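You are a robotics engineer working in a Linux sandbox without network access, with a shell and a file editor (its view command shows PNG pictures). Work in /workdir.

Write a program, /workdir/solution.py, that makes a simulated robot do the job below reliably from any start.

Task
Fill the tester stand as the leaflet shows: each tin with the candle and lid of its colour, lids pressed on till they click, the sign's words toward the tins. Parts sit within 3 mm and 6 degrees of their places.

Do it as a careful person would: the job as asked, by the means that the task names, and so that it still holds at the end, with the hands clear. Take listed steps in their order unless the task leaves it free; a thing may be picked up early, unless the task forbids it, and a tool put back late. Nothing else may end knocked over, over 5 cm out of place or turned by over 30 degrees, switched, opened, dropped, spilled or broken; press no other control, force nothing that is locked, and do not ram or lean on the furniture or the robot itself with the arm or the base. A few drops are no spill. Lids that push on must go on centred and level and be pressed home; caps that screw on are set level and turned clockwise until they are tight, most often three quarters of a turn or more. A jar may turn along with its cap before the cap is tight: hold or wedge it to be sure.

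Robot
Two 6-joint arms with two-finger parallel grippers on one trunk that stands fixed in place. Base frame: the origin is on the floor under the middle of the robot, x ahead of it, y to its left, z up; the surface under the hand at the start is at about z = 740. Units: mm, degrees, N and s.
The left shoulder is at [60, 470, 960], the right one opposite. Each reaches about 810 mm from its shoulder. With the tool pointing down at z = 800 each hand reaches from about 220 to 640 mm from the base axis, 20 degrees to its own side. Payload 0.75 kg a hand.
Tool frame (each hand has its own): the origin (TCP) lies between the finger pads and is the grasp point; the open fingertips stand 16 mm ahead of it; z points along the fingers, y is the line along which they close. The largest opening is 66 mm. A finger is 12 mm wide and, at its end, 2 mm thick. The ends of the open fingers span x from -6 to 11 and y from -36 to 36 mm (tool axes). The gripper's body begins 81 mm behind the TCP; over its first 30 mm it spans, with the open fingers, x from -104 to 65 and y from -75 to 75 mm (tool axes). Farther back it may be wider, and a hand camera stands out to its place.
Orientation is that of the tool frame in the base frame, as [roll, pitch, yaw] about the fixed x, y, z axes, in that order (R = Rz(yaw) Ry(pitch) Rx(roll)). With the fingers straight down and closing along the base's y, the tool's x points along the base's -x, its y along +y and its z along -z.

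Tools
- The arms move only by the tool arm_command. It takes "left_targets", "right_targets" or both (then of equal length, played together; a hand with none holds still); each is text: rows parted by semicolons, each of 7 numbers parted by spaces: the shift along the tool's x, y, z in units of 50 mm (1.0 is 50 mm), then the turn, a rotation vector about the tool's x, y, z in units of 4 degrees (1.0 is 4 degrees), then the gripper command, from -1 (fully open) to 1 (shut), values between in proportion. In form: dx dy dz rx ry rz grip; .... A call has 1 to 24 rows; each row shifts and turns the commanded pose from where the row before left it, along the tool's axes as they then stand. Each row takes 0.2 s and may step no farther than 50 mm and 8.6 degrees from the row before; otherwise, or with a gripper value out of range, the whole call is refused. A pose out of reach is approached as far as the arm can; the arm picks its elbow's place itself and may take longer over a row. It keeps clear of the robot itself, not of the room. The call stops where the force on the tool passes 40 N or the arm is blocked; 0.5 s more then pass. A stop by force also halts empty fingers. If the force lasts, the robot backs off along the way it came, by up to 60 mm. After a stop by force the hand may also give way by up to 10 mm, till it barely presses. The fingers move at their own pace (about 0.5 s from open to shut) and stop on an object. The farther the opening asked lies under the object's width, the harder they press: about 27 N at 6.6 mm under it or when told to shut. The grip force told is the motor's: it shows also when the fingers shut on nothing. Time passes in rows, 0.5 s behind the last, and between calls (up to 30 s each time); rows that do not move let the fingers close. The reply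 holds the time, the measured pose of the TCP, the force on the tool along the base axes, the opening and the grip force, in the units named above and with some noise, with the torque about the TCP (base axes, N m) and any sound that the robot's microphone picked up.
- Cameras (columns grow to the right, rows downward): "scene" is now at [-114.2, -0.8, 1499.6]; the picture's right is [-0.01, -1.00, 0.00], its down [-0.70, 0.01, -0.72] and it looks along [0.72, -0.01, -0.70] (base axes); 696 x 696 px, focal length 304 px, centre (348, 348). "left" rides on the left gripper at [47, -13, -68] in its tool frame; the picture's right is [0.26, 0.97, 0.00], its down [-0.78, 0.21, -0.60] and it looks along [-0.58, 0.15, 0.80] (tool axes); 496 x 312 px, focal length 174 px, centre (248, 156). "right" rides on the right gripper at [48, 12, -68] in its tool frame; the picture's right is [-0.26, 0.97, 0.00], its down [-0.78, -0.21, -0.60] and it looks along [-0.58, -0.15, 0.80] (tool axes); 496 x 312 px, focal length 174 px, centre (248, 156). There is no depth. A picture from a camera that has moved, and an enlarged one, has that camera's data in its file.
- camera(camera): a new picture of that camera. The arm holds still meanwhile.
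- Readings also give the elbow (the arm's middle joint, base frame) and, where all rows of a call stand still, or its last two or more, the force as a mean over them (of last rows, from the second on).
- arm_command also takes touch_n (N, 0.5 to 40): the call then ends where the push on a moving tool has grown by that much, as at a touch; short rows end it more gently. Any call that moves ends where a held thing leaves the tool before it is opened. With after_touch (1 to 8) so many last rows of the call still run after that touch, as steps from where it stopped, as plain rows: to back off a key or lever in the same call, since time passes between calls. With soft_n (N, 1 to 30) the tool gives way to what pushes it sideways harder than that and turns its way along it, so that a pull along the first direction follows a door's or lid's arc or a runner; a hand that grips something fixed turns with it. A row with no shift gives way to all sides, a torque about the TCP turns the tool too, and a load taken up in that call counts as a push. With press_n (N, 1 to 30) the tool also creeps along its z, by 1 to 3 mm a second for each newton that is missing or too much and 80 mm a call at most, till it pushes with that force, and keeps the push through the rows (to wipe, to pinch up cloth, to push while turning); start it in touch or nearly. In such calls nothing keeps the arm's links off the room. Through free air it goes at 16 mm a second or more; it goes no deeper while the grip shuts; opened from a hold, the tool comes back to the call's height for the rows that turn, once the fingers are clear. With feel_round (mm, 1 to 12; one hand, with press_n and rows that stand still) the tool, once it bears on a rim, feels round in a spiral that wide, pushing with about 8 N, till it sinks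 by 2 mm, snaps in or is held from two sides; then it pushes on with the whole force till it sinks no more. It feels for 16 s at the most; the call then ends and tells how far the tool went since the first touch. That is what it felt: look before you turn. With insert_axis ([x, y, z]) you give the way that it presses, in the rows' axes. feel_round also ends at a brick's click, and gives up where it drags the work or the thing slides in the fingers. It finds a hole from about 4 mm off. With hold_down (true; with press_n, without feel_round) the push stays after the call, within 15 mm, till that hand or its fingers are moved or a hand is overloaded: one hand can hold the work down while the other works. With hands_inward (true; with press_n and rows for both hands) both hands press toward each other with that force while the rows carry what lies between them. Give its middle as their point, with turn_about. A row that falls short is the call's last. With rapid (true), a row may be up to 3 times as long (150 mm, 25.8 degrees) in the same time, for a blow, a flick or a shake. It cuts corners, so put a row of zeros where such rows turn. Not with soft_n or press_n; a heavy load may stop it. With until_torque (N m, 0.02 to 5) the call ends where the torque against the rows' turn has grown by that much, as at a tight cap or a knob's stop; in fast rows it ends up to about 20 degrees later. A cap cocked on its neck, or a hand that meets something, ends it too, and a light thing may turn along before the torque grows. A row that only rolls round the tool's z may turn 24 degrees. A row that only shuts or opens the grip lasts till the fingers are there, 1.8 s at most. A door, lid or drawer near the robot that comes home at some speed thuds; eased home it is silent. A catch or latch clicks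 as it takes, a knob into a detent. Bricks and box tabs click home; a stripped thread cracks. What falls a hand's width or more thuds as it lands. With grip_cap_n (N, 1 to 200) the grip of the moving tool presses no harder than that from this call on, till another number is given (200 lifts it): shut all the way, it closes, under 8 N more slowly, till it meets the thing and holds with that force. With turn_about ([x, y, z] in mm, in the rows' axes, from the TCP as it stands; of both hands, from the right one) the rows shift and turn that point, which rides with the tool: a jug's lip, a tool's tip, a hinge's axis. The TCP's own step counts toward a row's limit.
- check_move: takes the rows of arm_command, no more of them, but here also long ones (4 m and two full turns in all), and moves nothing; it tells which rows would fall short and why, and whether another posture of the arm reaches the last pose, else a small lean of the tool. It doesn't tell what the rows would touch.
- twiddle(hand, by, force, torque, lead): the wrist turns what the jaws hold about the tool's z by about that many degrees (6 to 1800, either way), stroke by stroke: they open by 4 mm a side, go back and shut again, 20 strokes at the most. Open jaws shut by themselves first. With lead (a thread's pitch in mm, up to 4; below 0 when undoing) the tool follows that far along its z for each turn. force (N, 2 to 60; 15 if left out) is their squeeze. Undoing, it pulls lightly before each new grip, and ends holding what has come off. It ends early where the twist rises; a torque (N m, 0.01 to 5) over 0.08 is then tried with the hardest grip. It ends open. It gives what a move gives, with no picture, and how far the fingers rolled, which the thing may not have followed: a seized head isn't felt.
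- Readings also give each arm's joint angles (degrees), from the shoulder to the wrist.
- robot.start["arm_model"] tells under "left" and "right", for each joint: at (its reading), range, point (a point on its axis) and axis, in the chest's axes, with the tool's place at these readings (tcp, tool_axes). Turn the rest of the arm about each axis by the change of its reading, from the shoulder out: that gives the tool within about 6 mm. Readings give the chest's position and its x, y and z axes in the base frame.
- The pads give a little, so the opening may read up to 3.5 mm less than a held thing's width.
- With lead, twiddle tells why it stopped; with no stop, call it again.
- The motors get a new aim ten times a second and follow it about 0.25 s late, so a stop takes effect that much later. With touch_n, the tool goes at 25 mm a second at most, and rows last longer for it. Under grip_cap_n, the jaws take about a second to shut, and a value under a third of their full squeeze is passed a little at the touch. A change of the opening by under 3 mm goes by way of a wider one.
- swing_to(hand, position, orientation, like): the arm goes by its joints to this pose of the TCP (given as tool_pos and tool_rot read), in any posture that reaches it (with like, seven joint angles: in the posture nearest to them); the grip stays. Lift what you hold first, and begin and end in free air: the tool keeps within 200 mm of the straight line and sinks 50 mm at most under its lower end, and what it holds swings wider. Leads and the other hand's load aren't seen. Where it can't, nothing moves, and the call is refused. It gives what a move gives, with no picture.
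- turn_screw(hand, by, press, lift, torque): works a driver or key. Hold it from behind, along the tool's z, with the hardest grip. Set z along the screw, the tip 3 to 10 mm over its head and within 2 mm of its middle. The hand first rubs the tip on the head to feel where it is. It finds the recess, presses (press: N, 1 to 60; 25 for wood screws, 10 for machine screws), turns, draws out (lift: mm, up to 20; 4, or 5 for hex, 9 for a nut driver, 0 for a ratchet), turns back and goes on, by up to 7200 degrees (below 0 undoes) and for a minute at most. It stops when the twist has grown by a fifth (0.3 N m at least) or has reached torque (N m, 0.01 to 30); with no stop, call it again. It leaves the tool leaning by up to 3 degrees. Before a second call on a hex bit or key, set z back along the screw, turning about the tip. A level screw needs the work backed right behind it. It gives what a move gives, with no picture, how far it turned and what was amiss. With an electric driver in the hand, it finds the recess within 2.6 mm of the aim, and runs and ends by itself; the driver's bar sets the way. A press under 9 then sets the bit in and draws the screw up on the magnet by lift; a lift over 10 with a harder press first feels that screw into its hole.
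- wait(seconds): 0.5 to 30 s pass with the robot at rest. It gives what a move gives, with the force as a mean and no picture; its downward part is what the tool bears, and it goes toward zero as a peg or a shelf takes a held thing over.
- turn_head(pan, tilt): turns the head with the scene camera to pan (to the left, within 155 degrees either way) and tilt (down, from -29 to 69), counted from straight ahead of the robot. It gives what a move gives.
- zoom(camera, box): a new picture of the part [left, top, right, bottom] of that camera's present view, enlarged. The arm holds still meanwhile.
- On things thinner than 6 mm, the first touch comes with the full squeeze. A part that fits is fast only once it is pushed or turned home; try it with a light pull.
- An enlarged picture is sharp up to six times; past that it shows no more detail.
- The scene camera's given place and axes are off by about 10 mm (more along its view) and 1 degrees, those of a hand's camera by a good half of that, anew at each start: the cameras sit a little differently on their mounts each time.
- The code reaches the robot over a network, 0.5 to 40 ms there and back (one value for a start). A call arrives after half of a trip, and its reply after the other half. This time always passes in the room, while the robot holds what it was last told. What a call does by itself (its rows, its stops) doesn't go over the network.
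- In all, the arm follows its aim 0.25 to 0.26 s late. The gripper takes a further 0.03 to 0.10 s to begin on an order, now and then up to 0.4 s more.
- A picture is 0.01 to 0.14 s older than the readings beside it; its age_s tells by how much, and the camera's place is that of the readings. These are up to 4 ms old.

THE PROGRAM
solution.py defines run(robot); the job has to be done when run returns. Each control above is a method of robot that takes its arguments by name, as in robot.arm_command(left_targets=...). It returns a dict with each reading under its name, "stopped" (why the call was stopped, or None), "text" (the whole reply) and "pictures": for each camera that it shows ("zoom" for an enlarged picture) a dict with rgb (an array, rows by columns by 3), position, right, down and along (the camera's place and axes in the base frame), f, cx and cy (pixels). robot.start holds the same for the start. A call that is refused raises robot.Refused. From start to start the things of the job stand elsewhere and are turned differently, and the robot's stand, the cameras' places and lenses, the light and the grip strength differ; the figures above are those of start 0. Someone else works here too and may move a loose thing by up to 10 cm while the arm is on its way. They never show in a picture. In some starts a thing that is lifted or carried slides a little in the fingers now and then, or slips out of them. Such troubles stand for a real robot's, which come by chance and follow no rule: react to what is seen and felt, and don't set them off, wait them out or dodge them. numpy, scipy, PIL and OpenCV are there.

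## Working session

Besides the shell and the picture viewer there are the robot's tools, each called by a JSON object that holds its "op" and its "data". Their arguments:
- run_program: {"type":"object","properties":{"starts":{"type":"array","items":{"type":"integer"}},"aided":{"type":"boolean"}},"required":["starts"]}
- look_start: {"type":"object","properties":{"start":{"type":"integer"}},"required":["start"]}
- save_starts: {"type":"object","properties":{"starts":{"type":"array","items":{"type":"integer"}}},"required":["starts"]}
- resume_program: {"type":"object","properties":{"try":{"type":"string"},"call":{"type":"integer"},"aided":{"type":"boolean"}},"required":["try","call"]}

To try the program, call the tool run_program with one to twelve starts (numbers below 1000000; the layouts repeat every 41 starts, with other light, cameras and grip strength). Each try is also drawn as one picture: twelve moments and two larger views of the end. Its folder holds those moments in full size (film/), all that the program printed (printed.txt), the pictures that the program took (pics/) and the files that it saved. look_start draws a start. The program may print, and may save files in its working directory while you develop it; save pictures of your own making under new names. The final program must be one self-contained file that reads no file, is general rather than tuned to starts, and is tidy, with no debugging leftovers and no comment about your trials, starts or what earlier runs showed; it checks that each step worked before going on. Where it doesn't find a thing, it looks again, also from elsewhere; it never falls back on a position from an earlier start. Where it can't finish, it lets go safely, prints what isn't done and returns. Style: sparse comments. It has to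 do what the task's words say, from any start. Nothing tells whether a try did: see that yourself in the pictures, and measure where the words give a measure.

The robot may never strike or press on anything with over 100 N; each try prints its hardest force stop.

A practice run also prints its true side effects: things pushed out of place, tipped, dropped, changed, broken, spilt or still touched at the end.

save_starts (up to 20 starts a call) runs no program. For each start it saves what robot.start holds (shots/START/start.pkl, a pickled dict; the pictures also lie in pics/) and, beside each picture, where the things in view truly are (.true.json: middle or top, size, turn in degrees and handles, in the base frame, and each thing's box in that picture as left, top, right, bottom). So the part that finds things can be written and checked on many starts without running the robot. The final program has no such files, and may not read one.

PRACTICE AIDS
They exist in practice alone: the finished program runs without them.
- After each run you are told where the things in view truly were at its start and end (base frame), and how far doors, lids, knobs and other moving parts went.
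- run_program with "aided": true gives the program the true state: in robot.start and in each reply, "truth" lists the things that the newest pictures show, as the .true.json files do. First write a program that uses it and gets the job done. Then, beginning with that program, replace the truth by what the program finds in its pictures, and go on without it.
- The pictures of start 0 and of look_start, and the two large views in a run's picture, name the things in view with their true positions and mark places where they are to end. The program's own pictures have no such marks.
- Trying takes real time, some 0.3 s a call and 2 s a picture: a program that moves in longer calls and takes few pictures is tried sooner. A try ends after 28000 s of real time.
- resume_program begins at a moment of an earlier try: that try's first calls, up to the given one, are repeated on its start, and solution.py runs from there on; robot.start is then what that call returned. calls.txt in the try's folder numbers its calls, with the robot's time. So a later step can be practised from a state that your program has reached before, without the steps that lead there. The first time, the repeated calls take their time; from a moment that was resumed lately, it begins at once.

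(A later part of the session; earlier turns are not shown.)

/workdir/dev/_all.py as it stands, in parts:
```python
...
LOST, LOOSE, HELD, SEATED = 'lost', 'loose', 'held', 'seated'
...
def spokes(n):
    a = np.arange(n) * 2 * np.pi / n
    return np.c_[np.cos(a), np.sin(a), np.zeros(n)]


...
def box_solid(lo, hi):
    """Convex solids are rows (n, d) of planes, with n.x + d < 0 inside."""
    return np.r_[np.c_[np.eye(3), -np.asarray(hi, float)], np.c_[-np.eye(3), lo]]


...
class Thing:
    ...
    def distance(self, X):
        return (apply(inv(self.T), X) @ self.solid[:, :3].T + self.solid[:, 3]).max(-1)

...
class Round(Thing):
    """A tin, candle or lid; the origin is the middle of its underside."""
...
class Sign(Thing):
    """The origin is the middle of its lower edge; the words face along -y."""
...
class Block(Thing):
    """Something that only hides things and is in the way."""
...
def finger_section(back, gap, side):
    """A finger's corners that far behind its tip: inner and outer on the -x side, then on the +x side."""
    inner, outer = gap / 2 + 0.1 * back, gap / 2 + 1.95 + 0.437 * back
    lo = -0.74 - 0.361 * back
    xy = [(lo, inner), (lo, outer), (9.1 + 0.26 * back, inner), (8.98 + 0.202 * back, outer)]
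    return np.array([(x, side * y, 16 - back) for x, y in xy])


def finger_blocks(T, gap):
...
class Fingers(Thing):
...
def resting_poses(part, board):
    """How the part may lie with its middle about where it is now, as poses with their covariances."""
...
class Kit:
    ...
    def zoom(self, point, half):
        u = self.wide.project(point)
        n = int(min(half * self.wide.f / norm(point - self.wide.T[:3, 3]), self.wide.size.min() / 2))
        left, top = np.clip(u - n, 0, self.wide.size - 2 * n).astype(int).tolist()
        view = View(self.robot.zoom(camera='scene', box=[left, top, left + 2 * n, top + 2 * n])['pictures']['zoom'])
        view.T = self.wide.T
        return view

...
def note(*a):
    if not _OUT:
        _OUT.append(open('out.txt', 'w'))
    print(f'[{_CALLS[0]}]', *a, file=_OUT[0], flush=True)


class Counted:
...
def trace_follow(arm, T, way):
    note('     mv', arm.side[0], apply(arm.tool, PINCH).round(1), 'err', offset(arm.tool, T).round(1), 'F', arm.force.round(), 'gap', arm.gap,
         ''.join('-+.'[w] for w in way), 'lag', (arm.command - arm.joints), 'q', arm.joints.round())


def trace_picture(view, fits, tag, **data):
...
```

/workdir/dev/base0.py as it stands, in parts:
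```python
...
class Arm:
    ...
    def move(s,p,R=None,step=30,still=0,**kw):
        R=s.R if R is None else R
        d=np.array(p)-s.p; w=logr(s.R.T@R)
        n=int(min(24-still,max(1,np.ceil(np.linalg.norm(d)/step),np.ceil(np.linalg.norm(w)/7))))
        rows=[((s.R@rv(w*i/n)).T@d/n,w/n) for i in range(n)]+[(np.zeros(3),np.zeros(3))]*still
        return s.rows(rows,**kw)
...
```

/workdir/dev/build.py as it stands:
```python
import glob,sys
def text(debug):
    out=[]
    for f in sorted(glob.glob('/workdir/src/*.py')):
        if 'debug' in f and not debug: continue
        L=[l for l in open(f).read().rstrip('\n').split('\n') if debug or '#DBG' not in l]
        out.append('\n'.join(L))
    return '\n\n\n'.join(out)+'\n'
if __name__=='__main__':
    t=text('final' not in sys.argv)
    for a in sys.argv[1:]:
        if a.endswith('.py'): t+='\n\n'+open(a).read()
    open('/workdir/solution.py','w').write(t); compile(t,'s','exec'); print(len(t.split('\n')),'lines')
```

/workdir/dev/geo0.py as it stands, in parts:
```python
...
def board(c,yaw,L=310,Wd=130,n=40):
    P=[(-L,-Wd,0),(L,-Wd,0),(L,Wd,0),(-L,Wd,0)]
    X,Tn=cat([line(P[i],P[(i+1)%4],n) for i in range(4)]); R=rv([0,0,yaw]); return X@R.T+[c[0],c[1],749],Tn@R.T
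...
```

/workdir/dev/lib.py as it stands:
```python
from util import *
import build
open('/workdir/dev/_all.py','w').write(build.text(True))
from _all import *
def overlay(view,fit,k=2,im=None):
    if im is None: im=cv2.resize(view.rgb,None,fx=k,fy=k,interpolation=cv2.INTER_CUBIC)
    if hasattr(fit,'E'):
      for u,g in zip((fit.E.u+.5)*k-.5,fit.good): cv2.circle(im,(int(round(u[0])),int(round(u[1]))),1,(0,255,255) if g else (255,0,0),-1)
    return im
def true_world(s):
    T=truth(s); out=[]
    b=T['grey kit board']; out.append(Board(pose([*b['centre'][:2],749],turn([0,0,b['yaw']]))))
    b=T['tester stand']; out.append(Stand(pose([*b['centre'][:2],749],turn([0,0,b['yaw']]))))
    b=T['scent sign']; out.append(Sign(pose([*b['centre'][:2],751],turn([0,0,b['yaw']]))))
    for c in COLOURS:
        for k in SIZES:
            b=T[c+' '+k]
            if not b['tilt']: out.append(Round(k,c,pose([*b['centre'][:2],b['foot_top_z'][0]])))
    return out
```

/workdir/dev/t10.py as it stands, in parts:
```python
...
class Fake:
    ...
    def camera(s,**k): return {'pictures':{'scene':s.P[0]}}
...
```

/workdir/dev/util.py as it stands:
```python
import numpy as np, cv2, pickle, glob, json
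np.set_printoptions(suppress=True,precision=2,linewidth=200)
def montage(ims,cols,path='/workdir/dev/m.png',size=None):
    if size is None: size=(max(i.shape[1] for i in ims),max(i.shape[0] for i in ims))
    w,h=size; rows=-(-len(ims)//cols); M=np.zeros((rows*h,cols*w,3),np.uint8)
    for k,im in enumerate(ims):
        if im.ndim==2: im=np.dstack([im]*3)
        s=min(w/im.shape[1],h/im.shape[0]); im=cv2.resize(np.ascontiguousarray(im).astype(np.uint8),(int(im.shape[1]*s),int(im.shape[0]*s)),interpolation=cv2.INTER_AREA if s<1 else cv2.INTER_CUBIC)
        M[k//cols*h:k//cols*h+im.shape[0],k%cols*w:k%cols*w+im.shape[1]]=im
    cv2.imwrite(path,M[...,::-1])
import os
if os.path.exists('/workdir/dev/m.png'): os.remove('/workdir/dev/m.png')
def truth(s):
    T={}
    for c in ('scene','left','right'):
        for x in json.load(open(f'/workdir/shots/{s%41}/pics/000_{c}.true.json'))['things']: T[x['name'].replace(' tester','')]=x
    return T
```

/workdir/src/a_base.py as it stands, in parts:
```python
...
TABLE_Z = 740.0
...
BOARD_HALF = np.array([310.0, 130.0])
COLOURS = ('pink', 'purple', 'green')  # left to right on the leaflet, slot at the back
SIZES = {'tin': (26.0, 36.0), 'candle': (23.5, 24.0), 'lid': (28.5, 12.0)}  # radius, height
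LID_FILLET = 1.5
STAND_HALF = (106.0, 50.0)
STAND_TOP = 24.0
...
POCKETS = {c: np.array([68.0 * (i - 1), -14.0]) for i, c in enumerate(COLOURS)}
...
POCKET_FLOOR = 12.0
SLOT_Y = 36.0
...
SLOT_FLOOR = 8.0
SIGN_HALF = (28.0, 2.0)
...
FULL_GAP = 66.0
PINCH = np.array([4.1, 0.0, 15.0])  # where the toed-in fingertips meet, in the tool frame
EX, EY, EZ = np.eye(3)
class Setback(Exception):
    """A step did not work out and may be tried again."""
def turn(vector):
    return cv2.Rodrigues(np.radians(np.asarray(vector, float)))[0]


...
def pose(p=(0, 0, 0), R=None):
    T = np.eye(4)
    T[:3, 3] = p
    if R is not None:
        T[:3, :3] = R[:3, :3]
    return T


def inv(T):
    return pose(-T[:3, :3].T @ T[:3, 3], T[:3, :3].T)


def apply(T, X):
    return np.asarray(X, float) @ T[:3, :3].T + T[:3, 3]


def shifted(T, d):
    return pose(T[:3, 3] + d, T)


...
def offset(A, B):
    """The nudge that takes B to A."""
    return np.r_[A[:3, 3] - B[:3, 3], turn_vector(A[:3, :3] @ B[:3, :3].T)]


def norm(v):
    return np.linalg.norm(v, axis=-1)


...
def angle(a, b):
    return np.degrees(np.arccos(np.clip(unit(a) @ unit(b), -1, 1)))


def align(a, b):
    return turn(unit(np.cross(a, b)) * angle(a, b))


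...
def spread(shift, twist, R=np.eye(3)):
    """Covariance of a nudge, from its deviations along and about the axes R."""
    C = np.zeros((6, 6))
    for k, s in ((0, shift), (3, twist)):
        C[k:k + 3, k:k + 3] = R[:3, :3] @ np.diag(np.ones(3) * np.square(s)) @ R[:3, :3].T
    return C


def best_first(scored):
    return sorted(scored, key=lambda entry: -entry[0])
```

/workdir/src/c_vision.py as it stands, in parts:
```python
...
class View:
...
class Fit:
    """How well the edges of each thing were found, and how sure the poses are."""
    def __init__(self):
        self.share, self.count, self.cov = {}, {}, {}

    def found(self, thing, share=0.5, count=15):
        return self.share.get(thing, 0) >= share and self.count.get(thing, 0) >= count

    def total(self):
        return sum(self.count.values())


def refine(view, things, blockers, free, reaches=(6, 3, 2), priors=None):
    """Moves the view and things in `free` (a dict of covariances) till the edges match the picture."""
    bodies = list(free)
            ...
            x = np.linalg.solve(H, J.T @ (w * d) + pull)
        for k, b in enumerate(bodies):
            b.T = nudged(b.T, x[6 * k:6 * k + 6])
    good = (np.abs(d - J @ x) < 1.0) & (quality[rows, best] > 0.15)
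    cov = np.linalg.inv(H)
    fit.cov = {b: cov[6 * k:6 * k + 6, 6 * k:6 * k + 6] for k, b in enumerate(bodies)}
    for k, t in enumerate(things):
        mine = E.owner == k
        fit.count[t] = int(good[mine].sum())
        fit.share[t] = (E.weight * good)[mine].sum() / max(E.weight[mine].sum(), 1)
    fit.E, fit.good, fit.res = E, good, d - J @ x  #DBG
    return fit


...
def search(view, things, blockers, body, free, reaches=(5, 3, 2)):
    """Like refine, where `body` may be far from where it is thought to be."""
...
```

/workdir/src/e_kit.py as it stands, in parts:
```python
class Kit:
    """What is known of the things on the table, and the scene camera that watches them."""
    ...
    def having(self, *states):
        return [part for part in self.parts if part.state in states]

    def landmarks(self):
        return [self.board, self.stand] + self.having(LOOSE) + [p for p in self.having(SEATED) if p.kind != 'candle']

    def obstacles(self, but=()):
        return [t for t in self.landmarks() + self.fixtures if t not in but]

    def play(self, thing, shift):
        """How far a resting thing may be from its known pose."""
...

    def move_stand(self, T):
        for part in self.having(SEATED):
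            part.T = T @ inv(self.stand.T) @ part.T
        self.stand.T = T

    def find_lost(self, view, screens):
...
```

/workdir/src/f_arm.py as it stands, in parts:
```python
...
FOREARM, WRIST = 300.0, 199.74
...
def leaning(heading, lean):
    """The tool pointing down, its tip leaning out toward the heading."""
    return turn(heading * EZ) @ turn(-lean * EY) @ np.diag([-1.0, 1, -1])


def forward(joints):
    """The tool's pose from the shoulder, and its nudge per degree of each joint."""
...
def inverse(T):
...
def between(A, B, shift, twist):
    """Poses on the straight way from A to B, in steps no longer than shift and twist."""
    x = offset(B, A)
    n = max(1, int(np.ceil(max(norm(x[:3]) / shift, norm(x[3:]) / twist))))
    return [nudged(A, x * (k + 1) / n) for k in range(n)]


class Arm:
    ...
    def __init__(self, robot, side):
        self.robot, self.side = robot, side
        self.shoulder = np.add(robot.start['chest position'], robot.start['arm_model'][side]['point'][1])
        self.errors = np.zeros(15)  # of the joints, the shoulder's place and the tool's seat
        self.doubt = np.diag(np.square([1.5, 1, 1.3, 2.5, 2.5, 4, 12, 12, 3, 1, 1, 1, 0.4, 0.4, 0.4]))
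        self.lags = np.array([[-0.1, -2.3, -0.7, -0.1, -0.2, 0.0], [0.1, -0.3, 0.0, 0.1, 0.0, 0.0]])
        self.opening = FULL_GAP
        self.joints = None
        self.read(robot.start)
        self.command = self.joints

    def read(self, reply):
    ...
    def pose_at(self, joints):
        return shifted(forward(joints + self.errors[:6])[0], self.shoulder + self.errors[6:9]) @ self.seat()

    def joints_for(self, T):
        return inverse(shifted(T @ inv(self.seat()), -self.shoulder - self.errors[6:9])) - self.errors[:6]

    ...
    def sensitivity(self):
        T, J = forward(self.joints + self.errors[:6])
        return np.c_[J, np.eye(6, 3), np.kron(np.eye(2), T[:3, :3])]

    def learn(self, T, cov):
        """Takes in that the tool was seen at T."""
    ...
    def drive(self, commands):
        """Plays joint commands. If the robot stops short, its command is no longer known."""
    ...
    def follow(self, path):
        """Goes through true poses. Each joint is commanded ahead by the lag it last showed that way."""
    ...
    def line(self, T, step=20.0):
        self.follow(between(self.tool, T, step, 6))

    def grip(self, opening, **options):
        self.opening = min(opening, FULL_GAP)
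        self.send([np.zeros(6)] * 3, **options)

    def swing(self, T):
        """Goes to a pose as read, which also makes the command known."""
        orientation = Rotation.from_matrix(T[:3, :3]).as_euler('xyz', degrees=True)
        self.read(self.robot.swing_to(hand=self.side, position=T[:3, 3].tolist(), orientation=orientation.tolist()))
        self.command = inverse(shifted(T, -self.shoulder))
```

```bash
cd /workdir; python3 - <<'E'
p='src/f_arm.py'; t=open(p).read()
t=t.replace("[[-0.1, -2.3, -0.7, -0.1, -0.2, 0.0], [0.1, -0.3, 0.0, 0.1, 0.0, 0.0]]","[[-0.12, -2.4, -0.8, -0.2, -0.25, -0.2], [0.12, -0.25, 0.05, 0.2, 0.2, 0.2]]")
t=t.replace('''    def grip(self''','''    def shift(self, d):
        self.drive([inverse(T) for T in between(forward(self.command)[0], shifted(forward(self.command)[0], d), 6, 6)])
        trace_follow(self, self.tool, [-1] * 6)  #DBG

    def grip(self''')
open(p,'w').write(t)
E
cat > src/g_hand.py <<'E'
def lattice(lo, hi, step):
    return np.array(list(itertools.product(*(np.linspace(a, b, int(abs(b - a) / step) + 2) for a, b in zip(lo, hi)))))


HAND_BODY = np.vstack([lattice(lo, hi, 30) for lo, hi in (([-24, -72, -111], [35, 72, -45]),
                                                          ([35, -40, -111], [65, 40, -68]),
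                                                          ([-104, -25, -124], [-58, 25, -85]))])


def hand_points(gap):
    """Points on the hand, and the room that each should keep."""
    fingers = np.vstack([finger_section(back, gap, side) for back in (0, 6, 12, 20, 30, 45) for side in (-1, 1)])
    return np.r_[fingers, HAND_BODY], np.r_[np.zeros(len(fingers)), np.full(len(HAND_BODY), 5.0)]


def part_points(part):
    if part.kind == 'sign':
        return lattice(*Sign.corners, 20)
    return np.vstack([part.radius * spokes(12) + z * EZ for z in (0, part.height)])


def clearance(X, margin, obstacles):
    return (np.min([X[..., 2] - TABLE_Z] + [t.distance(X) for t in obstacles], 0) - margin).min()


class Hand(Arm):
    """An arm with its gripper and camera."""

    def __init__(self, robot, side):
        super().__init__(robot, side)
        self.kit = self.held = self.in_hand = None
        view = View(robot.start['pictures'][side])
        self.mount = inv(self.tool) @ view.T
        self.home = pose([300, np.sign(self.shoulder[1]) * 600, 1000], leaning(0, 0))

    def picture(self):
        return View(self.robot.camera(camera=self.side)['pictures'][self.side])

    def screens(self):
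        """Blocks that cover the hand and the forearm."""
        tool = self.tool
        wrist, elbow = apply(tool, -WRIST * EZ), np.array(self.reply[f'{self.side}_elbow'])
        return [Block(tool, box_solid([-108, -80, -230], [70, 80, -40])),
                Block(tool, box_solid([-30, -62, -45], [35, 62, 18 + (self.held.height if self.held else 0)])),
                Block(pose(elbow, align(EZ, wrist - elbow)), box_solid([-50, -50, -60], [50, 50, 340]))]

    def calibrate(self):
        """Finds how the camera sits from the fingers, and the arm's errors from looks at the board."""
        heading = self.heading(self.kit.board.p)
        out = turn(heading * EZ) @ EX
        nominal, mounts, shots = self.mount, [], []
        for reach, z, twist, lean in ((330, 940, 0, -5), (400, 900, 35, 5), (430, 900, -35, 15)):
            self.line(pose([*(self.shoulder + reach * out)[:2], z], leaning(heading + twist, lean)), 40)
            view = self.picture()
            view.T, fingers = nominal, Fingers(self.gap)
            fit = search(view, [fingers], [], view, {view: spread([4, 4, 7], 0.5, nominal)})
            note('mount', offset(view.T, nominal), fit.share)  #DBG
            mounts.append((fit.share.get(fingers, 0), view.T))
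            self.mount = best_first(mounts)[0][1]
            self.locate(view)

    def locate(self, view, target=None, play=2.0):
        """Finds the tool's true pose from the picture, and the target's."""
        kit = self.kit
        view.T = self.tool @ self.mount
        things = kit.landmarks()
        before = {t: t.T for t in things}
        H = self.sensitivity()
        cov = H @ self.doubt @ H.T + spread(1.0, 0.3)

        def blockers():
            tool = view.T @ inv(self.mount)
            load = [Block(tool @ self.in_hand, self.held.solid)] if self.held else []
            return kit.obstacles() + finger_blocks(tool, self.gap) + load

        if np.trace(cov[3:, 3:]) > 1:
            search(view, things, blockers(), view, {view: cov})
        free = {view: cov, **{t: kit.play(t, play if t is target else 1.0) for t in things[1:]}}
        fit = refine(view, things, blockers(), free, (6, 4, 2, 2))
        seen, fitted = view.T @ inv(self.mount), {t: t.T for t in things}
        for t in things:
            t.T = before[t]
        note('  look', self.side[0], offset(seen, self.tool).round(1), fit.total(), round(fit.overall(), 2), *([target.name, offset(fitted[target], target.T).round(1), fit.count.get(target), round(fit.share.get(target, 0), 2)] if target else []))  #DBG
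        trace_picture(view, [fit, getattr(view, 'held_fit', None)], self.side[0])  #DBG
        if fit.total() < 40 or fit.overall() < 0.35:
            return Fit()
        self.learn(seen, 4 * fit.cov[view] + spread(0.2, 0.06))
        if target and fit.found(target):
            kit.move(target, self.tool @ inv(seen) @ fitted[target])
        return fit

    def see_held(self, view):
        part, world = self.held, self.held.T
        view.T, part.T = self.mount, self.in_hand
        cov = spread([3, 1, 3], [3, 6, 3])
        fit = refine(view, [part], finger_blocks(pose(), self.gap), {part: cov}, (8, 5, 3, 2))
        if not fit.found(part, 0.7):
            part.T = self.in_hand
            fit = search(view, [part], finger_blocks(pose(), self.gap), part, {part: 6 * cov}, (8, 5, 3, 2))
        note('  held', offset(part.T, self.in_hand).round(1), fit.count.get(part), round(fit.share.get(part, 0), 2))  #DBG
        view.held_fit = fit  #DBG
        if fit.found(part, 0.4):
            self.in_hand = part.T
        part.T = world
        return fit.found(part, 0.4)

    def look(self, target=None, play=2.0):
        view = self.picture()
        if self.held:
            self.see_held(view)
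        return self.locate(view, target, play)

    def outline(self):
        X, margin = hand_points(self.gap)
        if not self.held:
            return X, margin
        load = apply(self.in_hand, part_points(self.held))
        return np.r_[X, load], np.r_[margin, np.zeros(len(load))]

    def glide(self, A, B):
        """A straight way for the tool along which the joints turn evenly."""
        a, b = self.joints_for(A), self.joints_for(B)
        n = int(max(norm(A[:3, 3] - B[:3, 3]) / 30, np.abs(b - a).max() / 5)) + 2
        shares = 0.5 - 0.5 * np.cos(np.linspace(0, np.pi, n + 1))
        return [pose(A[:3, 3] + s * (B - A)[:3, 3], self.pose_at(a + s * (b - a))) for s in shares]

    def travel(self, T):
        """Goes up, across and down to T, as low as the things on the way allow."""
        start, (X, margin) = self.tool, self.outline()
        routes = []
        for z in np.arange(T[2, 3] + 15, 1020, 15):
            A, B = (shifted(P, max(z - P[2, 3], 0) * EZ) for P in (start, T))
            across = self.glide(A, B)
            room = clearance(np.array([apply(P, X) for P in across]), margin, self.kit.obstacles())
            routes.append((min(room, 18) - 0.02 * z, between(start, A, 15, 6)[:-1] + across + between(B, T, 15, 6)))
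            if room > 18:
                break
        self.follow(best_first(routes)[0][1])
E
cat > src/h_plan.py <<'E'
GRIP_DEPTH = {'tin': 14.0, 'candle': 9.0, 'lid': 7.0, 'sign': 18.0}
LEANS = (0, 10, 17, 24, 30, 35, 40, 45)


def width_across(part, grasp):
    """The part's width between the fingers."""
    if part.kind == 'sign':
        return 2 * np.abs(grasp[:2, 1]) @ SIGN_HALF
    return 2 * part.radius


def grasp_on(part, heading, lean):
    """The tool's pose in the part's frame."""
    return pose((part.height - GRIP_DEPTH[part.kind]) * EZ, leaning(heading, lean)) @ pose(-PINCH)


def unspun(T):
    return pose(T[:3, 3], align(EZ, T[:3, 2]))


class Planner:
    """Chooses the hand and its poses for taking a part to a place."""

    def __init__(self, kit, hands, part):
        self.kit, self.hands, self.part = kit, hands, part
        self.obstacles = kit.obstacles([part])

    def cost(self, hand, T, grasp, extra):
        tool = T @ grasp
        strain = max(hand.strain(tool), hand.strain(shifted(tool, 50 * T[:3, 2])))
        if strain == np.inf:
            return strain
        X, margin = hand_points(min(width_across(self.part, grasp) + extra, FULL_GAP))
        X = apply(tool, X)
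        room = clearance(np.array([X + 3 * EZ, X + 25 * EZ]), margin, self.obstacles)
        return strain + 3 * max(1 - room / 6, 0) ** 2 if room > 0.5 else np.inf

    def best_grasp(self, hand, T, lean, extra):
        ahead = hand.heading(T[:3, 3])
        grasps = [inv(T) @ unspun(T) @ grasp_on(self.part, ahead + twist, lean) for twist in range(-90, 91, 15)]
        return min(((self.cost(hand, T, g, extra), g) for g in grasps), key=lambda c: c[0])

    def carry(self, A, B):
        """The best way for one hand from A to B: its cost, the hand, and the grasp as it is at either end."""
        ways = []
        for hand, lean in itertools.product(self.hands, LEANS):
            bias = ((lean - 14) / 22) ** 2
            if self.part.kind == 'sign':
                for heading, sense in itertools.product((0, 90, 180, 270), (1, -1)):
                    g = grasp_on(self.part, heading, sense * lean)
                    cost = self.cost(hand, A, g, 20) + self.cost(hand, B, g, 8) + bias + (heading % 180 > 0) * 2
                    ways.append((cost + (sense < 0) * lean / 20, hand, g, g))
            else:
                (a, take), (b, put) = self.best_grasp(hand, A, lean, 20), self.best_grasp(hand, B, lean, 6)
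                ways.append((a + b + bias, hand, take, put))
        return min(ways, key=lambda w: w[0])

    def free_spots(self):
        """Clear places on the board, those that both hands reach best first."""
        X = apply(self.kit.board.T, lattice([*(30 - BOARD_HALF), 0], [*(BOARD_HALF - 30), 0], 12)[::2])
        room = np.min([t.distance(X + 6 * EZ) for t in self.obstacles[1:]], 0) - self.part.radius
        far = np.max([norm(X - hand.shoulder) for hand in self.hands], 0)
        spots = []
        for k in np.argsort(far - 2 * np.minimum(room, 40)):
            if room[k] > 12 and all(norm(X[k] - p) > 40 for p in spots):
                spots.append(X[k])
        return [pose(p) for p in spots[:4]]

    def first_leg(self, goal):
        """Returns the hand, the grasps, and the place: the goal, or a spot on the way to it."""
        cost, *way = self.carry(self.part.T, goal)
        options = [(cost, way, goal)]
        if cost > 4 and self.part.kind != 'sign':
            for spot in self.free_spots():
                cost, *way = self.carry(self.part.T, spot)
                options.append((cost + self.carry(spot, goal)[0] + 3, way, spot))
        cost, way, place = min(options, key=lambda o: o[0])
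        self.total = cost  #DBG
        if cost == np.inf:
            raise Setback(f'no hand can take the {self.part.name} to its place')
        return *way, place
E
python3 - <<'E'
p='/workdir/src/e_kit.py'; t=open(p).read()
t=t.replace('''    def move_stand(self, T):
        for part in self.having(SEATED):
            part.T = T @ inv(self.stand.T) @ part.T
        self.stand.T = T
''','''    def move(self, thing, T):
        for part in self.having(SEATED) if thing is self.stand else []:
            part.T = T @ inv(thing.T) @ part.T
        thing.T = T

    def base_of(self, part):
        return self.stand if part.kind in ('tin', 'sign') else self.rounds['tin', part.colour]

    def place_of(self, part):
        """Where the part belongs, and how far above that it enters its base."""
        if part.kind == 'sign':
            return self.stand.T @ pose([0, SLOT_Y, SLOT_FLOOR]), STAND_TOP - SLOT_FLOOR
        if part.kind == 'tin':
            return self.stand.T @ pose([*POCKETS[part.colour], POCKET_FLOOR]), STAND_TOP - POCKET_FLOOR
        tin, z = self.base_of(part), SEAT_IN_TIN[part.kind]
        return tin.T @ pose(z * EZ), tin.height - z
''')
open(p,'w').write(t)
p='/workdir/src/a_base.py'; t=open(p).read()
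t=t.replace("LID_FILLET = 1.5\n","SEAT_IN_TIN = {'candle': 1.0, 'lid': 25.0}\nLID_FILLET = 1.5\n")
open(p,'w').write(t)
p='/workdir/src/c_vision.py'; t=open(p).read()
t=t.replace('''        self.share, self.count, self.cov = {}, {}, {}
''','''        self.share, self.count, self.sought, self.cov = {}, {}, {}, {}
''')
t=t.replace('''        return sum(self.count.values())
''','''        return sum(self.count.values())

    def overall(self):
        return self.total() / max(sum(self.sought.values()), 1)
''')
t=t.replace("        fit.count[t] = int(good[mine].sum())\n","        fit.count[t], fit.sought[t] = int(good[mine].sum()), int(mine.sum())\n")
open(p,'w').write(t)
E
cat > dev/t13.py <<'E'
from lib import *
import time,sys
class R: start=pickle.load(open('/workdir/shots/3/start.pkl','rb'))
def true_kit(s):
    K=Kit.__new__(Kit); W=true_world(s); TR=truth(s); K.board,K.stand,K.sign=W[:3]
    K.rounds={}
    for k in SIZES:
        for c in COLOURS:
            b=TR[c+' '+k]; p=Round(k,c,pose(b['centre'])); H=list(resting_poses(p,K.board)); p.T=H[-1 if b['tilt']>3 else 0][0]; K.rounds[k,c]=p
    K.parts=[*K.rounds.values(),K.sign]
    for p in K.parts: p.state=LOOSE
    K.holder=Block(K.sign.T, box_solid([-36, -12, -2], [36, 12, 14])); K.fixtures=[K.holder]
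    return K
if __name__=='__main__':
  H=[Hand(R,'left'),Hand(R,'right')]
  for s in range(31):
    K=true_kit(s); out=[]; t0=time.time()
    for p in K.parts:
        goal,entry=K.place_of(p); o=''
        if p.kind=='candle': goal=shifted(goal,24*EZ)
        try:
            for i in range(3):
                P=Planner(K,H,p); h,a,b,place=P.first_leg(goal); p.T=place
                o+=h.side[0].upper()+'%d'%round(angle(a[:3,2],-EZ))+('w' if p.kind=='sign' and width_across(p,a)>20 else '')+('(%.0f)'%P.total if i==0 else '')
                if place is goal: break
        except Setback: o='FAIL'; p.T=goal
        p.state=SEATED; out.append(o)
    print(s,' '.join(out),'%.0fs'%(time.time()-t0))
E
cd dev; python3 t13.py
```

```text
0 L30(1) R17(0) L24(4)R17 R30(1) L17(3)R17 R10(0) R30(2) R24(0) R10(0) R35w(5) 6s
1 L35(1) L10(3)R17 L10(4)R30 R10(0) L40(4) R30(1) R10(0) R17(1) R30(2) R24(2) 6s
2 L30(1) L17(0) L30(1) L10(0) L17(0) L30(3) L10(0) R30(1) R17(1) L45(6) 2s
3 L24(0) R35(1) L24(4)R24 L24(1) L35(2) L10(4)R24 R40(3) R24(1) R17(1) R45w(9) 5s
4 L10(0) L10(0) L17(1) L17(0) L45(6) L17(1) L10(0) R40(3) R30(1) L35(2) 4s
5 L17(0) L24(1) R17(0) L17(0) L24(1) R10(0) L17(0) R17(0) R24(0) R40(3) 2s
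6 L35(2) L35(2) L30(1) L35(3) L35(2) L30(2) L35(2) R35(3) R17(1) R35(3) 2s
7 L10(0) L17(0) L30(1) L0(0) L17(0) L30(2) R10(0) R10(0) R17(2) R24w(3) 2s
8 L40(4) R17(0) R17(0) R24(1) R40(4) L17(3)R10 R24(1) R10(1) R10(0) R24w(4) 4s
9 FAIL L17(0) L10(0) L10(3) L10(0) L10(0) R17(0) R30(1) R45(5) L24(7) 4s
10 L17(0) L30(1) L40(4) L17(0) L30(2) L10(4)R30 L17(0) L30(1) R17(0) FAIL 3s
11 L45(4) L30(2) L35(3) L17(1) L24(1) R17(0) R10(0) R17(0) R30(1) R17(1) 3s
12 R35(2) L10(4)R30 R24(0) R35(3) L24(3)R17 R24(1) R0(3) R10(0) R24(1) R10(1) 5s
13 L0(3)R17 R30(1) L35(2) L10(3)R17 R24(1) L35(2) R10(0) R24(2) R40(3) R24(1) 5s
14 L35(2) L40(2) L45(4) L35(3) L40(3) R35(2) R10(0) R17(1) R35(2) R24(1) 2s
15 L10(0) L17(1) L24(1) L10(0) L17(0) L24(1) R40(2) L24(0) R10(1) L45(3) 2s
16 L17(0) L24(1) L35(2) L10(1) L24(1) R30(2) R10(3)L10 L24(1) R30(2) L45(3) 3s
17 R40(3) L17(0) L10(0) L24(1) L10(0) L35(3) R40(4) R30(2) R17(0) R24(1) 2s
18 R40(3) L10(4)R24 L35(1) R17(0) R24(1) R30(1) R17(1) R24(1) R30(1) R24(2) 3s
19 L24(0) L24(1) R35(2) L17(2) L24(1) R10(0) R30(2) R17(0) R10(0) R40(3) 2s
20 L45(5) L40(4) FAIL L35(2) L40(3) L45(6) R17(0) L40(4) R45(7) FAIL 8s
21 L35(2) L17(1) L10(0) L35(3) L17(1) L10(0) R17(0) L17(0) R40(4) R30(2) 2s
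22 L10(2) L10(0) L10(0) L0(0) L10(0) L24(1) L24(1) R40(3) R10(3)L10 L35(2) 3s
23 R40(3) L35(2) L24(4)R17 L24(1) L35(3) L35(6)R24 R10(0) R10(2) R17(0) R10(0) 4s
24 L17(0) L24(0) L40(3) L17(0) L24(1) L35(3) L24(0) R35(2) R24(0) FAIL 1s
25 L24(0) R10(0) L17(3)R10 L24(1) R17(0) L0(4)R10 R10(0) R0(0) R0(1) R10(0) 6s
26 L40(3) L30(1) L17(1) L40(4) L30(2) L17(1) R24(1) L30(1) R10(3)L17 R40(3) 3s
27 L35(2) L10(3)R17 R10(1) L35(3) R10(0) R17(0) R17(1) R10(1) R10(0) R24w(3) 3s
28 R17(0) R35(2) L10(4)R24 L40(3) L17(4)R24 R0(1) R17(0) R10(0) R10(0) R24(2) 5s
29 L10(0) L17(0) L30(1) L10(1) L17(0) L30(2) R24(1) R30(3) R10(4)L30 R45w(12) 3s
30 L17(0) L17(0) L30(2) L10(0) L17(1) L30(2) R40(4) R17(0) R17(1) R30w(3) 2s
```

```bash
cd /workdir; cat > src/i_job.py <<'E'
def pivoted(T, R):
    """The tool turned about the point between its fingertips."""
    return pose(apply(T, PINCH), R @ T[:3, :3]) @ pose(-PINCH)


class Job:
    def __init__(self, robot):
        self.robot = robot
        self.hands = [Hand(robot, side) for side in ('left', 'right')]
        for hand in self.hands:
            hand.swing(hand.home)
        self.kit = Kit(robot)
        self.busy = None

    def use(self, hand):
        if self.busy is hand:
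            return
        if self.busy:
            self.busy.travel(self.busy.home)
        self.busy = hand
        if hand and not hand.kit:
            hand.kit = self.kit
            hand.calibrate()

    def close_in(self, hand, aim, point, heights, tolerance):
        """Steps down along an axis, keeping a point of the tool on it. aim is a pose with that axis as its z."""
        for height in list(heights) + [heights[-1]] * 4:
            miss = apply(inv(aim), apply(hand.tool, point))
            if miss[2] < heights[-1] + 1.5 and norm(miss[:2]) < tolerance:
                break
            hand.shift(aim[:3, :3] @ [-miss[0], -miss[1], min(height - miss[2], 0)])
        note('  close_in', apply(inv(aim), apply(hand.tool, point)))  #DBG

    def pick(self, hand, part, grasp):
        note('PICK', part.name, hand.side, round(angle(grasp[:3, 2], -EZ)))  #DBG
        depth = GRIP_DEPTH[part.kind]
        hand.opening = FULL_GAP
        hand.travel(part.T @ pose((depth + 35) * EZ) @ grasp)
        hand.look(part, 3)
        hand.line(part.T @ pose((depth + 12) * EZ) @ grasp, 8)
        hand.look(part)
        aim = part.T @ pose(apply(grasp, PINCH))
        self.close_in(hand, aim, PINCH, [depth + 4], 1.5)
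        self.close_in(hand, aim, PINCH, [depth / 2, 0], 1.0)
        hand.look(part)
        hand.held, hand.in_hand, part.state = part, inv(hand.tool) @ part.T, HELD
        hand.grip(0)
        note('  gripped', hand.gap, hand.reply[hand.side + '_grasp_force'])  #DBG
        hand.look()
        hand.line(shifted(hand.tool, 25 * part.axis), 8)
        hand.look()

    def put(self, hand, part, grasp, spot):
        kit = self.kit
        base = kit.base_of(part) if spot is None else None
        note('PUT', part.name, spot is None)  #DBG

        def place():
            return kit.place_of(part) if spot is None else (spot, 0.0)

        def tool_for(height):
            T = place()[0]
            R = T[:3, :3] @ grasp[:3, :3] @ hand.in_hand[:3, :3]
            R = T if part.kind == 'sign' else align(R[:, 2], T[:3, 2]) @ R
            return pose(apply(T, height * EZ), R) @ inv(hand.in_hand)

        entry = place()[1]
        hand.travel(tool_for(entry + 25))
        hand.look(base)
        hand.line(tool_for(entry + 12), 5)
        hand.look(base)
        self.close_in(hand, place()[0], hand.in_hand[:3, 3], [entry + 8, entry + 5, entry + 3], 0.6)
        hand.look(base)
        tips = apply(inv(hand.in_hand), finger_section(0, hand.gap, 1))[:, 2].min()
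        low = max(entry + 2.5 - tips, 0) if part.kind == 'candle' else -5
        height = apply(inv(place()[0]), apply(hand.tool, hand.in_hand[:3, 3]))[2]
        n = int((height - low) / 4) + 1
        for _ in range(n):
            hand.shift(place()[0][:3, 2] * (low - height) / n)
            note('  down', apply(inv(place()[0]), apply(hand.tool, hand.in_hand[:3, 3])))  #DBG
        hand.look(base)
        if part.kind == 'lid' and spot is None:
            for _ in range(8):
                hand.shift(place()[0][:3, 2] * -6)
                note('  press', apply(inv(place()[0]), apply(hand.tool, hand.in_hand[:3, 3])))  #DBG
            hand.look(base)
            hand.shift(place()[0][:3, 2] * 48)
        hand.grip(hand.gap + 9)
        hand.held, part.T, part.state = None, place()[0], SEATED if spot is None else LOOSE
        hand.line(shifted(hand.tool, 35 * part.axis), 8)
        hand.look(part if part.kind != 'candle' else base)


def run(robot):
    robot = Counted(robot)  #DBG
    job = Job(robot)
    kit = job.kit
    for part in [kit.rounds[k, 'green'] for k in SIZES] + [kit.sign]:
        goal, _ = kit.place_of(part)
        if part.kind == 'candle':
            goal = shifted(goal, 24 * EZ)
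        hand, take, put, place = Planner(kit, job.hands, part).first_leg(goal)
        job.use(hand)
        job.pick(hand, part, take)
        job.put(hand, part, put, None if place is goal else place)
    job.use(None)
    trace_picture(kit.zoom(kit.stand.p, 150), [], 'end')  #DBG
E
cd dev; python3 build.py; cat > show.py <<'E'
import sys,glob,os
from util import *
d=sys.argv[1]; d=sorted(glob.glob('/workdir/runs/*'+(d if d!='-' else '')),key=os.path.getmtime)[-1]
ims=[]
for n in sys.argv[3:]:
    for f in sorted(glob.glob(f'{d}/v{int(n):04d}_*.jpg')):
        im=cv2.imread(f)[...,::-1].copy(); cv2.putText(im,n,(5,30),0,1,(255,255,0),2); ims.append(im)
c=int(sys.argv[2]); w=min(992,1500//c); montage(ims,c,size=(w,w*312//496 if ims[0].shape[0]!=ims[0].shape[1] else min(w,696)))
E
cat > log.sh <<'E'
d=$(ls -dt /workdir/runs/*$1 | head -1); sed 's/ [-+.]\{6\} lag.*//; s/  */ /g; s/\[ /[/g; s/ \]/]/g; s/err \[-\?0\. -\?0\. -\?0\. -\?0\. -\?0\. -\?0\.\] //' $d/out.txt
E
```

```text
1369 lines
```

{"op": "run_program", "data": {"starts": [5], "aided": true}}

```text
start 5: the program crashed; ended at 92 s after 107 calls; force stops 1, the hardest at 40 N; side effects: ts lid2 is still touched; picture: runs/014_start5/film.png
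truly, at the start (base frame, mm): tester stand middle [490.0, -20.0, 761.0], turned -90.0 degrees; pink tester tin middle [585.0, 229.0, 767.0], turned 81.0 degrees; pink tester candle middle [499.0, 193.0, 764.0], turned 52.0 degrees; purple tester tin middle [371.0, 163.0, 767.0], turned 121.0 degrees; purple tester candle middle [663.0, 367.0, 755.0], turned 90.0 degrees; green tester tin middle [389.0, -22.0, 767.0], turned 149.0 degrees; green tester candle middle [510.0, -183.0, 764.0], turned 162.0 degrees; scent sign middle [415.0, -188.0, 786.0], turned -90.0 degrees; pink tester lid middle [296.0, -60.0, 746.0], turned -90.0 degrees; purple tester lid middle [586.0, -142.0, 755.0], turned 81.0 degrees; green tester lid middle [613.0, -319.0, 751.0], turned -152.0 degrees; grey kit board middle [465.0, -20.0, 752.0], turned -90.0 degrees
truly, at the end (base frame, mm): tester stand middle [492.0, -18.0, 761.0], turned -90.0 degrees; pink tester tin middle [586.0, 230.0, 767.0], turned 81.0 degrees; pink tester candle middle [500.0, 194.0, 764.0], turned 52.0 degrees; purple tester tin middle [372.0, 164.0, 767.0], turned 121.0 degrees; purple tester candle middle [663.0, 367.0, 755.0], turned 90.0 degrees; green tester tin middle [479.0, -86.0, 779.0], turned 141.0 degrees; green tester candle middle [479.0, -86.0, 779.0], turned 175.0 degrees; scent sign middle [416.0, -187.0, 786.0], turned -90.0 degrees; pink tester lid middle [296.0, -60.0, 746.0], turned -90.0 degrees; purple tester lid middle [587.0, -141.0, 755.0], turned 81.0 degrees; green tester lid middle [479.0, -86.0, 793.0], turned -104.0 degrees; grey kit board middle [466.0, -19.0, 752.0], turned -90.0 degrees; tester stand leaflet middle [762.0, 35.0, 873.0], turned -92.0 degrees; purple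 t-shirt middle [515.0, 652.0, 773.0], its own corners (two of the hem, then the upper outer ends) [[489.0, 608.0, 775.0], [480.0, 631.0, 741.0], [522.0, 692.0, 741.0], [540.0, 535.0, 751.0]], the middle of its top edge [578.0, 645.0, 742.0], 18% lying open
truly, parts that move: brown shipping carton left bottom flap turns from 90 (shut) to 0 (open) degrees: 0 at the start, 0 to 0 on the way, 0 at the end; brown shipping carton front bottom flap turns from 90 (shut) to 0 (open) degrees: 0 at the start, 0 to 0 on the way, 0 at the end; brown shipping carton left wall turns from 90 (shut) to 0 (open) degrees: 2 at the start, 2 to 2 on the way, 2 at the end; brown shipping carton left top flap turns from 90 (shut) to 0 (open) degrees: 0 at the start, 0 to 0 on the way, 0 at the end
Traceback (most recent call last):
  File "solution.py", line 1320, in run
    job.put(hand, part, put, None if place is goal else place)
    ~~~~~~~^^^^^^^^^^^^^^^^^^^^^^^^^^^^^^^^^^^^^^^^^^^^^^^^^^^
  File "solution.py", line 1299, in put
    hand.shift(place()[0][:3, 2] * -6)
    ~~~~~~~~~~^^^^^^^^^^^^^^^^^^^^^^^^
  File "solution.py", line 979, in shift
    self.drive([inverse(T) for T in between(forward(self.command)[0], shifted(forward(self.command)[0], d), 6, 6)])
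    ~~~~~~~~~~^^^^^^^^^^^^^^^^^^^^^^^^^^^^^^^^^^^^^^^^^^^^^^^^^^^^^^^^^^^^^^^^^^^^^^^^^^^^^^^^^^^^^^^^^^^^^^^^^^^^^
  File "solution.py", line 959, in drive
    raise Setback(f'the {self.side} arm stopped: {self.reply["stopped"]}')
<run_path>.Setback: the right arm stopped: stopped in row 2 (right hand): the force on the tool passed its limit at 40 N (the readings are from after the stop); the commanded pose is now the measured one
```

```bash
cd /workdir/dev; sh log.sh | head -90
```

```text
[5] mv r [274.9 -226.3 927.2] err [-0.2 0.5 1.8 0.4 -0.2 -0.4] F [-3. -3. -2.] gap 66.0
[6] mount [6.89 -0.34 -5.35 -0.16 -0.09 0.55] {<<run_path>.Fingers object at 0x7fa202786900>: np.float64(0.9921875)}
[6] look r [-16.4 -15.5 1.6 -2. 1.3 1.8] 496 0.89
[7] mv r [324.8 -173.8 886.5] err [0.1 -0.6 1.8 0.1 -0.1 -0.2] F [-4. -3. 1.] gap 66.0
[8] mount [6.9 -0.25 -5.22 -0.13 -0.13 0.59] {<<run_path>.Fingers object at 0x7fa202871810>: np.float64(0.96875)}
[8] look r [0.6 -0.6 0. -0.1 0.2 0.] 572 0.87
[9] mv r [344.8 -148.1 883.9] err [-0.1 -0. -0.5 -0.1 0. 0.2] F [-3. -5. -1.] gap 66.0
[10] mount [6.93 -0.59 -5.4 -0.25 -0.08 0.46] {<<run_path>.Fingers object at 0x7fa202871950>: np.float64(1.0)}
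[10] look r [1.5 -0.6 0.2 -0.3 -0.1 -0.1] 542 0.93
[10] PICK green tin right 17
[11] mv r [371.6 -35.5 818.9] err [-0.4 -1.3 -1.1 -0.1 -0. -0.] F [-0. 1. 2.] gap 66.0
[12] look r [-0.8 -0.3 -0.9 0.1 0.2 0.1] 681 0.87 green tin [-0.3 -0.1 0. 0. -0. 0.] 107 0.89
[13] mv r [371.5 -35.3 795.4] err [0. -1.1 -1.6 -0.3 0.2 0.2] F [1. 1. 2.] gap 66.0
[14] look r [-0. -0. 0.3 0.1 0.1 -0.] 639 0.88 green tin [0.1 0.4 0. 0. -0. 0.] 111 0.85
[15] mv r [370.3 -35.6 786.6] F [-2. -3. 2.] gap 66.0
[16] mv r [370.7 -34.7 784.6] F [-4. -5. 1.] gap 66.0
[16] close_in [0.95 -1.02 13.79]
[17] mv r [371. -34.2 778.5] F [-4. -5. 2.] gap 66.0
[18] mv r [371.7 -33.1 771.2] F [-2. -4. 2.] gap 66.0
[18] close_in [-0.74 -0.02 0.36]
[19] look r [-0.5 -0.1 0. 0.1 0.1 -0.2] 572 0.9 green tin [-0.5 -0. 0. 0. -0. 0.] 120 0.82
[20] gripped 50.7 31.9
[21] held [1.5 0.4 -1.4 -0.2 -0. 0.] 128 0.88
[21] look r [-0.3 0. 0.1 0. 0. -0.2] 427 0.93
[22] mv r [371. -32.6 791.7] err [-1.8 -0.5 -4.3 -0.2 0.7 -0.1] F [0. -0. -4.] gap 50.7
[23] held [-0.4 -0.1 0.2 0.1 -0.3 -0.] 120 0.83
[23] look r [0.5 0.3 -0. 0. 0.1 -0.1] 452 0.88
[23] PUT green tin True
[24] mv r [460.1 -99.7 819.] err [0.6 -0.6 -0.6 -0.1 -0. 0.1] F [0. 1. 3.] gap 50.7
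[25] held [0.6 0.2 1.4 -0.4 1.3 0.1] 110 0.78
[25] look r [1.5 -1. -1. 0.2 -0.2 0.3] 346 0.96 stand [0.5 -0.5 -0. 0. 0. 0.3] 142 0.99
[26] mv r [459.1 -99.1 808.] err [0.1 0.1 -0.9 -0.1 0.1 0.1] F [0. 0. 3.] gap 50.7
[27] held [0.2 0. -0.2 0. 0.1 -0.] 119 0.86
[27] look r [1.2 -1. -1. 0.2 -0.1 0.3] 354 0.96 stand [0.8 -0.6 -0. 0. 0. 0.2] 144 0.99
[28] mv r [459. -99.4 805.3] F [1. 0. 1.] gap 50.7
[29] mv r [458.7 -99.5 801.8] F [-0. -1. 2.] gap 50.7
[30] mv r [458.1 -99.5 799.5] F [-1. -2. 2.] gap 50.7
[31] mv r [457.7 -100.1 797.1] F [-5. -4. 1.] gap 50.7
[32] mv r [459.7 -98. 797.5] F [-6. -5. 1.] gap 50.7
[33] mv r [459.8 -97.9 797.3] F [-4. -4. 1.] gap 50.7
[34] mv r [459.7 -97.9 797.3] F [1. -0. 0.] gap 50.7
[34] close_in [-0.94 0.5 11.66]
[35] held [-0.1 0. 0.1 -0. -0. 0.] 111 0.79
[35] look r [0.9 -0.6 -0.6 0.2 -0. 0.3] 360 0.97 stand [0.5 -0.6 -0. 0. 0. 0.3] 146 0.97
[36] mv r [460.4 -97.5 797.1] F [1. 0. 2.] gap 50.7
[36] down [-1.75 1.27 10.91]
[37] mv r [460. -97.6 793.6] F [1. 1. 1.] gap 50.7
[37] down [-1.73 0.91 7.48]
[38] mv r [459.9 -98.5 787.8] F [-0. -2. 1.] gap 50.7
[38] down [-0.72 0.68 1.69]
[39] mv r [460.4 -97.9 784.8] F [0. -0. 2.] gap 50.7
[39] down [-1.44 1.26 -1.34]
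[40] held [0.5 0. -0.4 -0. 0.4 0.] 78 0.49
[40] look r [1.3 -0.6 -0.5 0. 0. 0.2] 365 0.96 stand [0.6 -0.2 -0.4 0.7 0.8 0.2] 166 0.98
[42] mv r [461.2 -98.7 816.] err [0.1 -0.5 -3.1 -0.3 0.1 0.] F [0. 0. -3.] gap 59.6
[43] look r [0.7 -0.7 -1. 0.1 -0.1 0.2] 515 0.92 green tin [0. -0.1 -0. -0. -0. 0.] 68 0.67
[43] PICK green candle right 10
[44] mv r [492.4 -196.2 809.5] err [0. -0.1 1.5 0.3 0.2 -0.1] F [0. 1. 2.] gap 65.7
[45] look r [-1.1 -0.3 0.7 -0.1 -0. 0.] 392 0.94 green candle [-0.5 -0.1 0. 0. -0. 0.] 88 0.9
[46] mv r [492.5 -196.8 783.6] err [-0. -0.3 -0.9 -0.2 0.2 -0.] F [1. 0. 2.] gap 65.7
[47] look r [-0.6 -0.2 -0.3 -0. -0.3 0.1] 332 0.92 green candle [-0.4 -0.7 0. 0. -0. -0.] 96 0.86
[48] mv r [491.6 -197. 776.7] F [-0. -1. 3.] gap 65.7
[48] close_in [0.06 -0.91 12.8]
[49] mv r [492.4 -196.5 767.2] F [1. 1. 2.] gap 65.7
[50] mv r [492.9 -196.1 765.4] F [0. -0. 2.] gap 65.7
[50] close_in [-0.8 0.39 1.49]
[51] look r [0.5 -0.1 -0.9 -0.1 -0.3 -0.] 315 0.94 green candle [-0.1 -0.2 0. 0. -0. -0.] 117 0.93
[52] gripped 45.3 31.9
[53] held [-0.6 0.1 -1.1 0.3 -0.8 -0.] 106 0.95
[53] look r [-0.9 -0.1 0.5 0.1 0. 0.] 151 0.95
[54] mv r [492.7 -196.7 786.4] err [-0.8 -0.1 -3.1 -0.3 0.5 -0.1] F [-0. 1. -4.] gap 45.3
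[55] held [0. 0. 0. 0. 0.1 -0.] 100 0.91
[55] look r [-0.9 0.2 0.2 0. -0. 0.1] 196 0.97
[55] PUT green candle True
[56] mv r [459. -100.1 837.] err [-0.5 -0.2 -1.8 -0.2 -0.2 0.1] F [1. 0. 2.] gap 45.3
[57] held [-0.2 0. 0.6 -0.1 -0. 0.] 98 0.91
[57] look r [-0.6 -0.4 0.6 -0.1 -0.1 -0.] 249 0.9 green tin [-0.1 0.1 -0. -0.1 -0. 0.] 23 0.45
[58] mv r [458.6 -100.2 824.7] err [-0.4 -0.2 -1.6 -0.2 -0.2 0.2] F [-0. 1. 2.] gap 45.3
[59] held [0.2 -0.1 -0.4 0.4 0.1 -0.1] 97 0.89
[59] look r [-0.4 -0.2 1.1 0.1 -0. -0.] 250 0.91 green tin [0. 0.2 0. -0.1 -0. 0.] 27 0.55
[60] mv r [458.5 -100.6 819.1] F [-3. -2. 2.] gap 45.3
[61] mv r [458.4 -100.4 816.1] F [-5. -5. 0.] gap 45.3
[62] mv r [459.5 -99.6 816.3] F [-6. -4. -1.] gap 45.3
[62] close_in [0.32 0.23 38.35]
[63] held [0.1 0.1 0.1 -0.2 0.2 0.] 99 0.92
[63] look r [-0.6 0.2 0.7 0. 0.1 0.] 260 0.93 green tin [0. -0.1 0. -0. -0. 0.] 32 0.62
[64] mv r [459.6 -99.7 813.7] F [-3. -4. 1.] gap 45.3
[64] down [0.26 -0.3 36.26]
[65] mv r [460.9 -98.2 812.2] F [-0. -1. 2.] gap 45.3
[65] down [-1.33 1.1 34.8]
```

```bash
cd /workdir/dev; sh log.sh | tail -n +91 | grep -v " look \| held" | cut -c1-170 | tail -48; python3 show.py - 3 21 35 40 63 70 72 82 92 97 98 99 100 101 102
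```

```text
[66] down [-1.32 1.33 31.1]
[67] mv r [461.1 -98. 804.2] F [1. 1. 1.] gap 45.3
[67] down [-1.53 1.4 26.79]
[70] mv r [460.5 -97.7 835.3] err [-0.9 0.5 -3. 0. 0.4 -0.] F [0. 0. -2.] gap 54.5
[71] PICK green lid right 17
[72] mv r [599.8 -334.7 790.2] err [-1.7 -0.1 -1.2 -0. 0.4 -0.1] F [-2. 0. 3.] gap 65.7
[74] mv r [598.3 -333.8 767.5] err [0.2 0.3 -0.1 -0.1 0.2 -0.2] F [2. -0. 2.] gap 65.7
[76] mv r [597.7 -333.9 759.8] F [1. 1. 2.] gap 65.7
[76] close_in [0.5 1.03 11.33]
[77] mv r [595.2 -333.9 752.3] F [1. 0. 2.] gap 65.7
[78] mv r [594.3 -333.3 747.8] F [1. -0. 2.] gap 65.7
[78] close_in [0.47 -0.46 -1.08]
[80] gripped 55.7 32.0
[82] mv r [597.3 -333.6 767.6] err [-1. -0.1 -2.3 0.2 0.1 0.] F [1. -0. -4.] gap 55.7
[83] PUT green lid True
[84] mv r [459. -100.3 822.6] err [0.5 0.6 -0.4 0.2 0.2 -0.1] F [2. 1. 2.] gap 55.7
[86] mv r [458. -100.8 810.1] err [-0.3 0.6 0.2 0. 0.1 0.1] F [0. 0. 2.] gap 55.7
[88] mv r [457.4 -101.7 805.8] F [1. 1. 3.] gap 55.7
[89] mv r [457.5 -102.2 801.9] F [0. 1. 2.] gap 55.7
[90] mv r [457.6 -102.6 800.7] F [-3. -2. 1.] gap 55.7
[91] mv r [457.4 -102.6 799.2] F [-3. -3. 1.] gap 55.7
[92] mv r [457.9 -102.2 798.9] F [-4. -4. 0.] gap 55.7
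[93] mv r [458.1 -101.6 798.6] F [-5. -5. 0.] gap 55.7
[93] close_in [0.04 0.49 11.49]
[95] mv r [457.8 -101.6 796.7] F [-2. -3. 2.] gap 55.7
[95] down [0.11 0.06 9.86]
[96] mv r [458. -101.4 794.] F [-2. -2. 2.] gap 55.7
[96] down [-0. 0.31 7.14]
[97] mv r [459. -100.8 791.9] F [0. -1. 2.] gap 55.7
[97] down [-0.67 1.4 5.02]
[98] mv r [459.5 -100. 788.8] F [1. -0. 2.] gap 55.7
[98] down [-1.4 1.88 1.99]
[99] !! {'heard': 'snap'}
[99] mv r [459.6 -100.4 787.4] F [-4. -4. 6.] gap 55.7
[99] down [-1.07 2.03 0.59]
[101] mv r [460.3 -99.7 786.9] F [-4. -5. 13.] gap 55.3
[101] press [-1.84 2.71 -0.]
[102] mv r [461.3 -98.8 786.1] F [-7. -7. 17.] gap 55.5
[102] press [-2.74 3.73 -0.84]
[103] mv r [462.4 -97.3 783.5] F [-6. -6. 17.] gap 55.2
[103] press [-4.22 4.83 -3.4]
[104] mv r [463.4 -96.4 780.8] F [-4. -6. 17.] gap 55.1
[104] press [-5.15 5.84 -6.04]
[105] mv r [464.4 -95.3 777.8] F [-6. -6. 21.] gap 54.0
[105] press [-6.19 6.93 -9.08]
[106] mv r [464.9 -94.9 777.6] F [-11. -10. 27.] gap 54.0
[106] press [-6.64 7.48 -9.3]
[107] !! {'stopped': 'stopped in row 2 (right hand): the force on the tool passed its limit at 40 N (the readings are from after the stop); the commanded pose is now the 
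```

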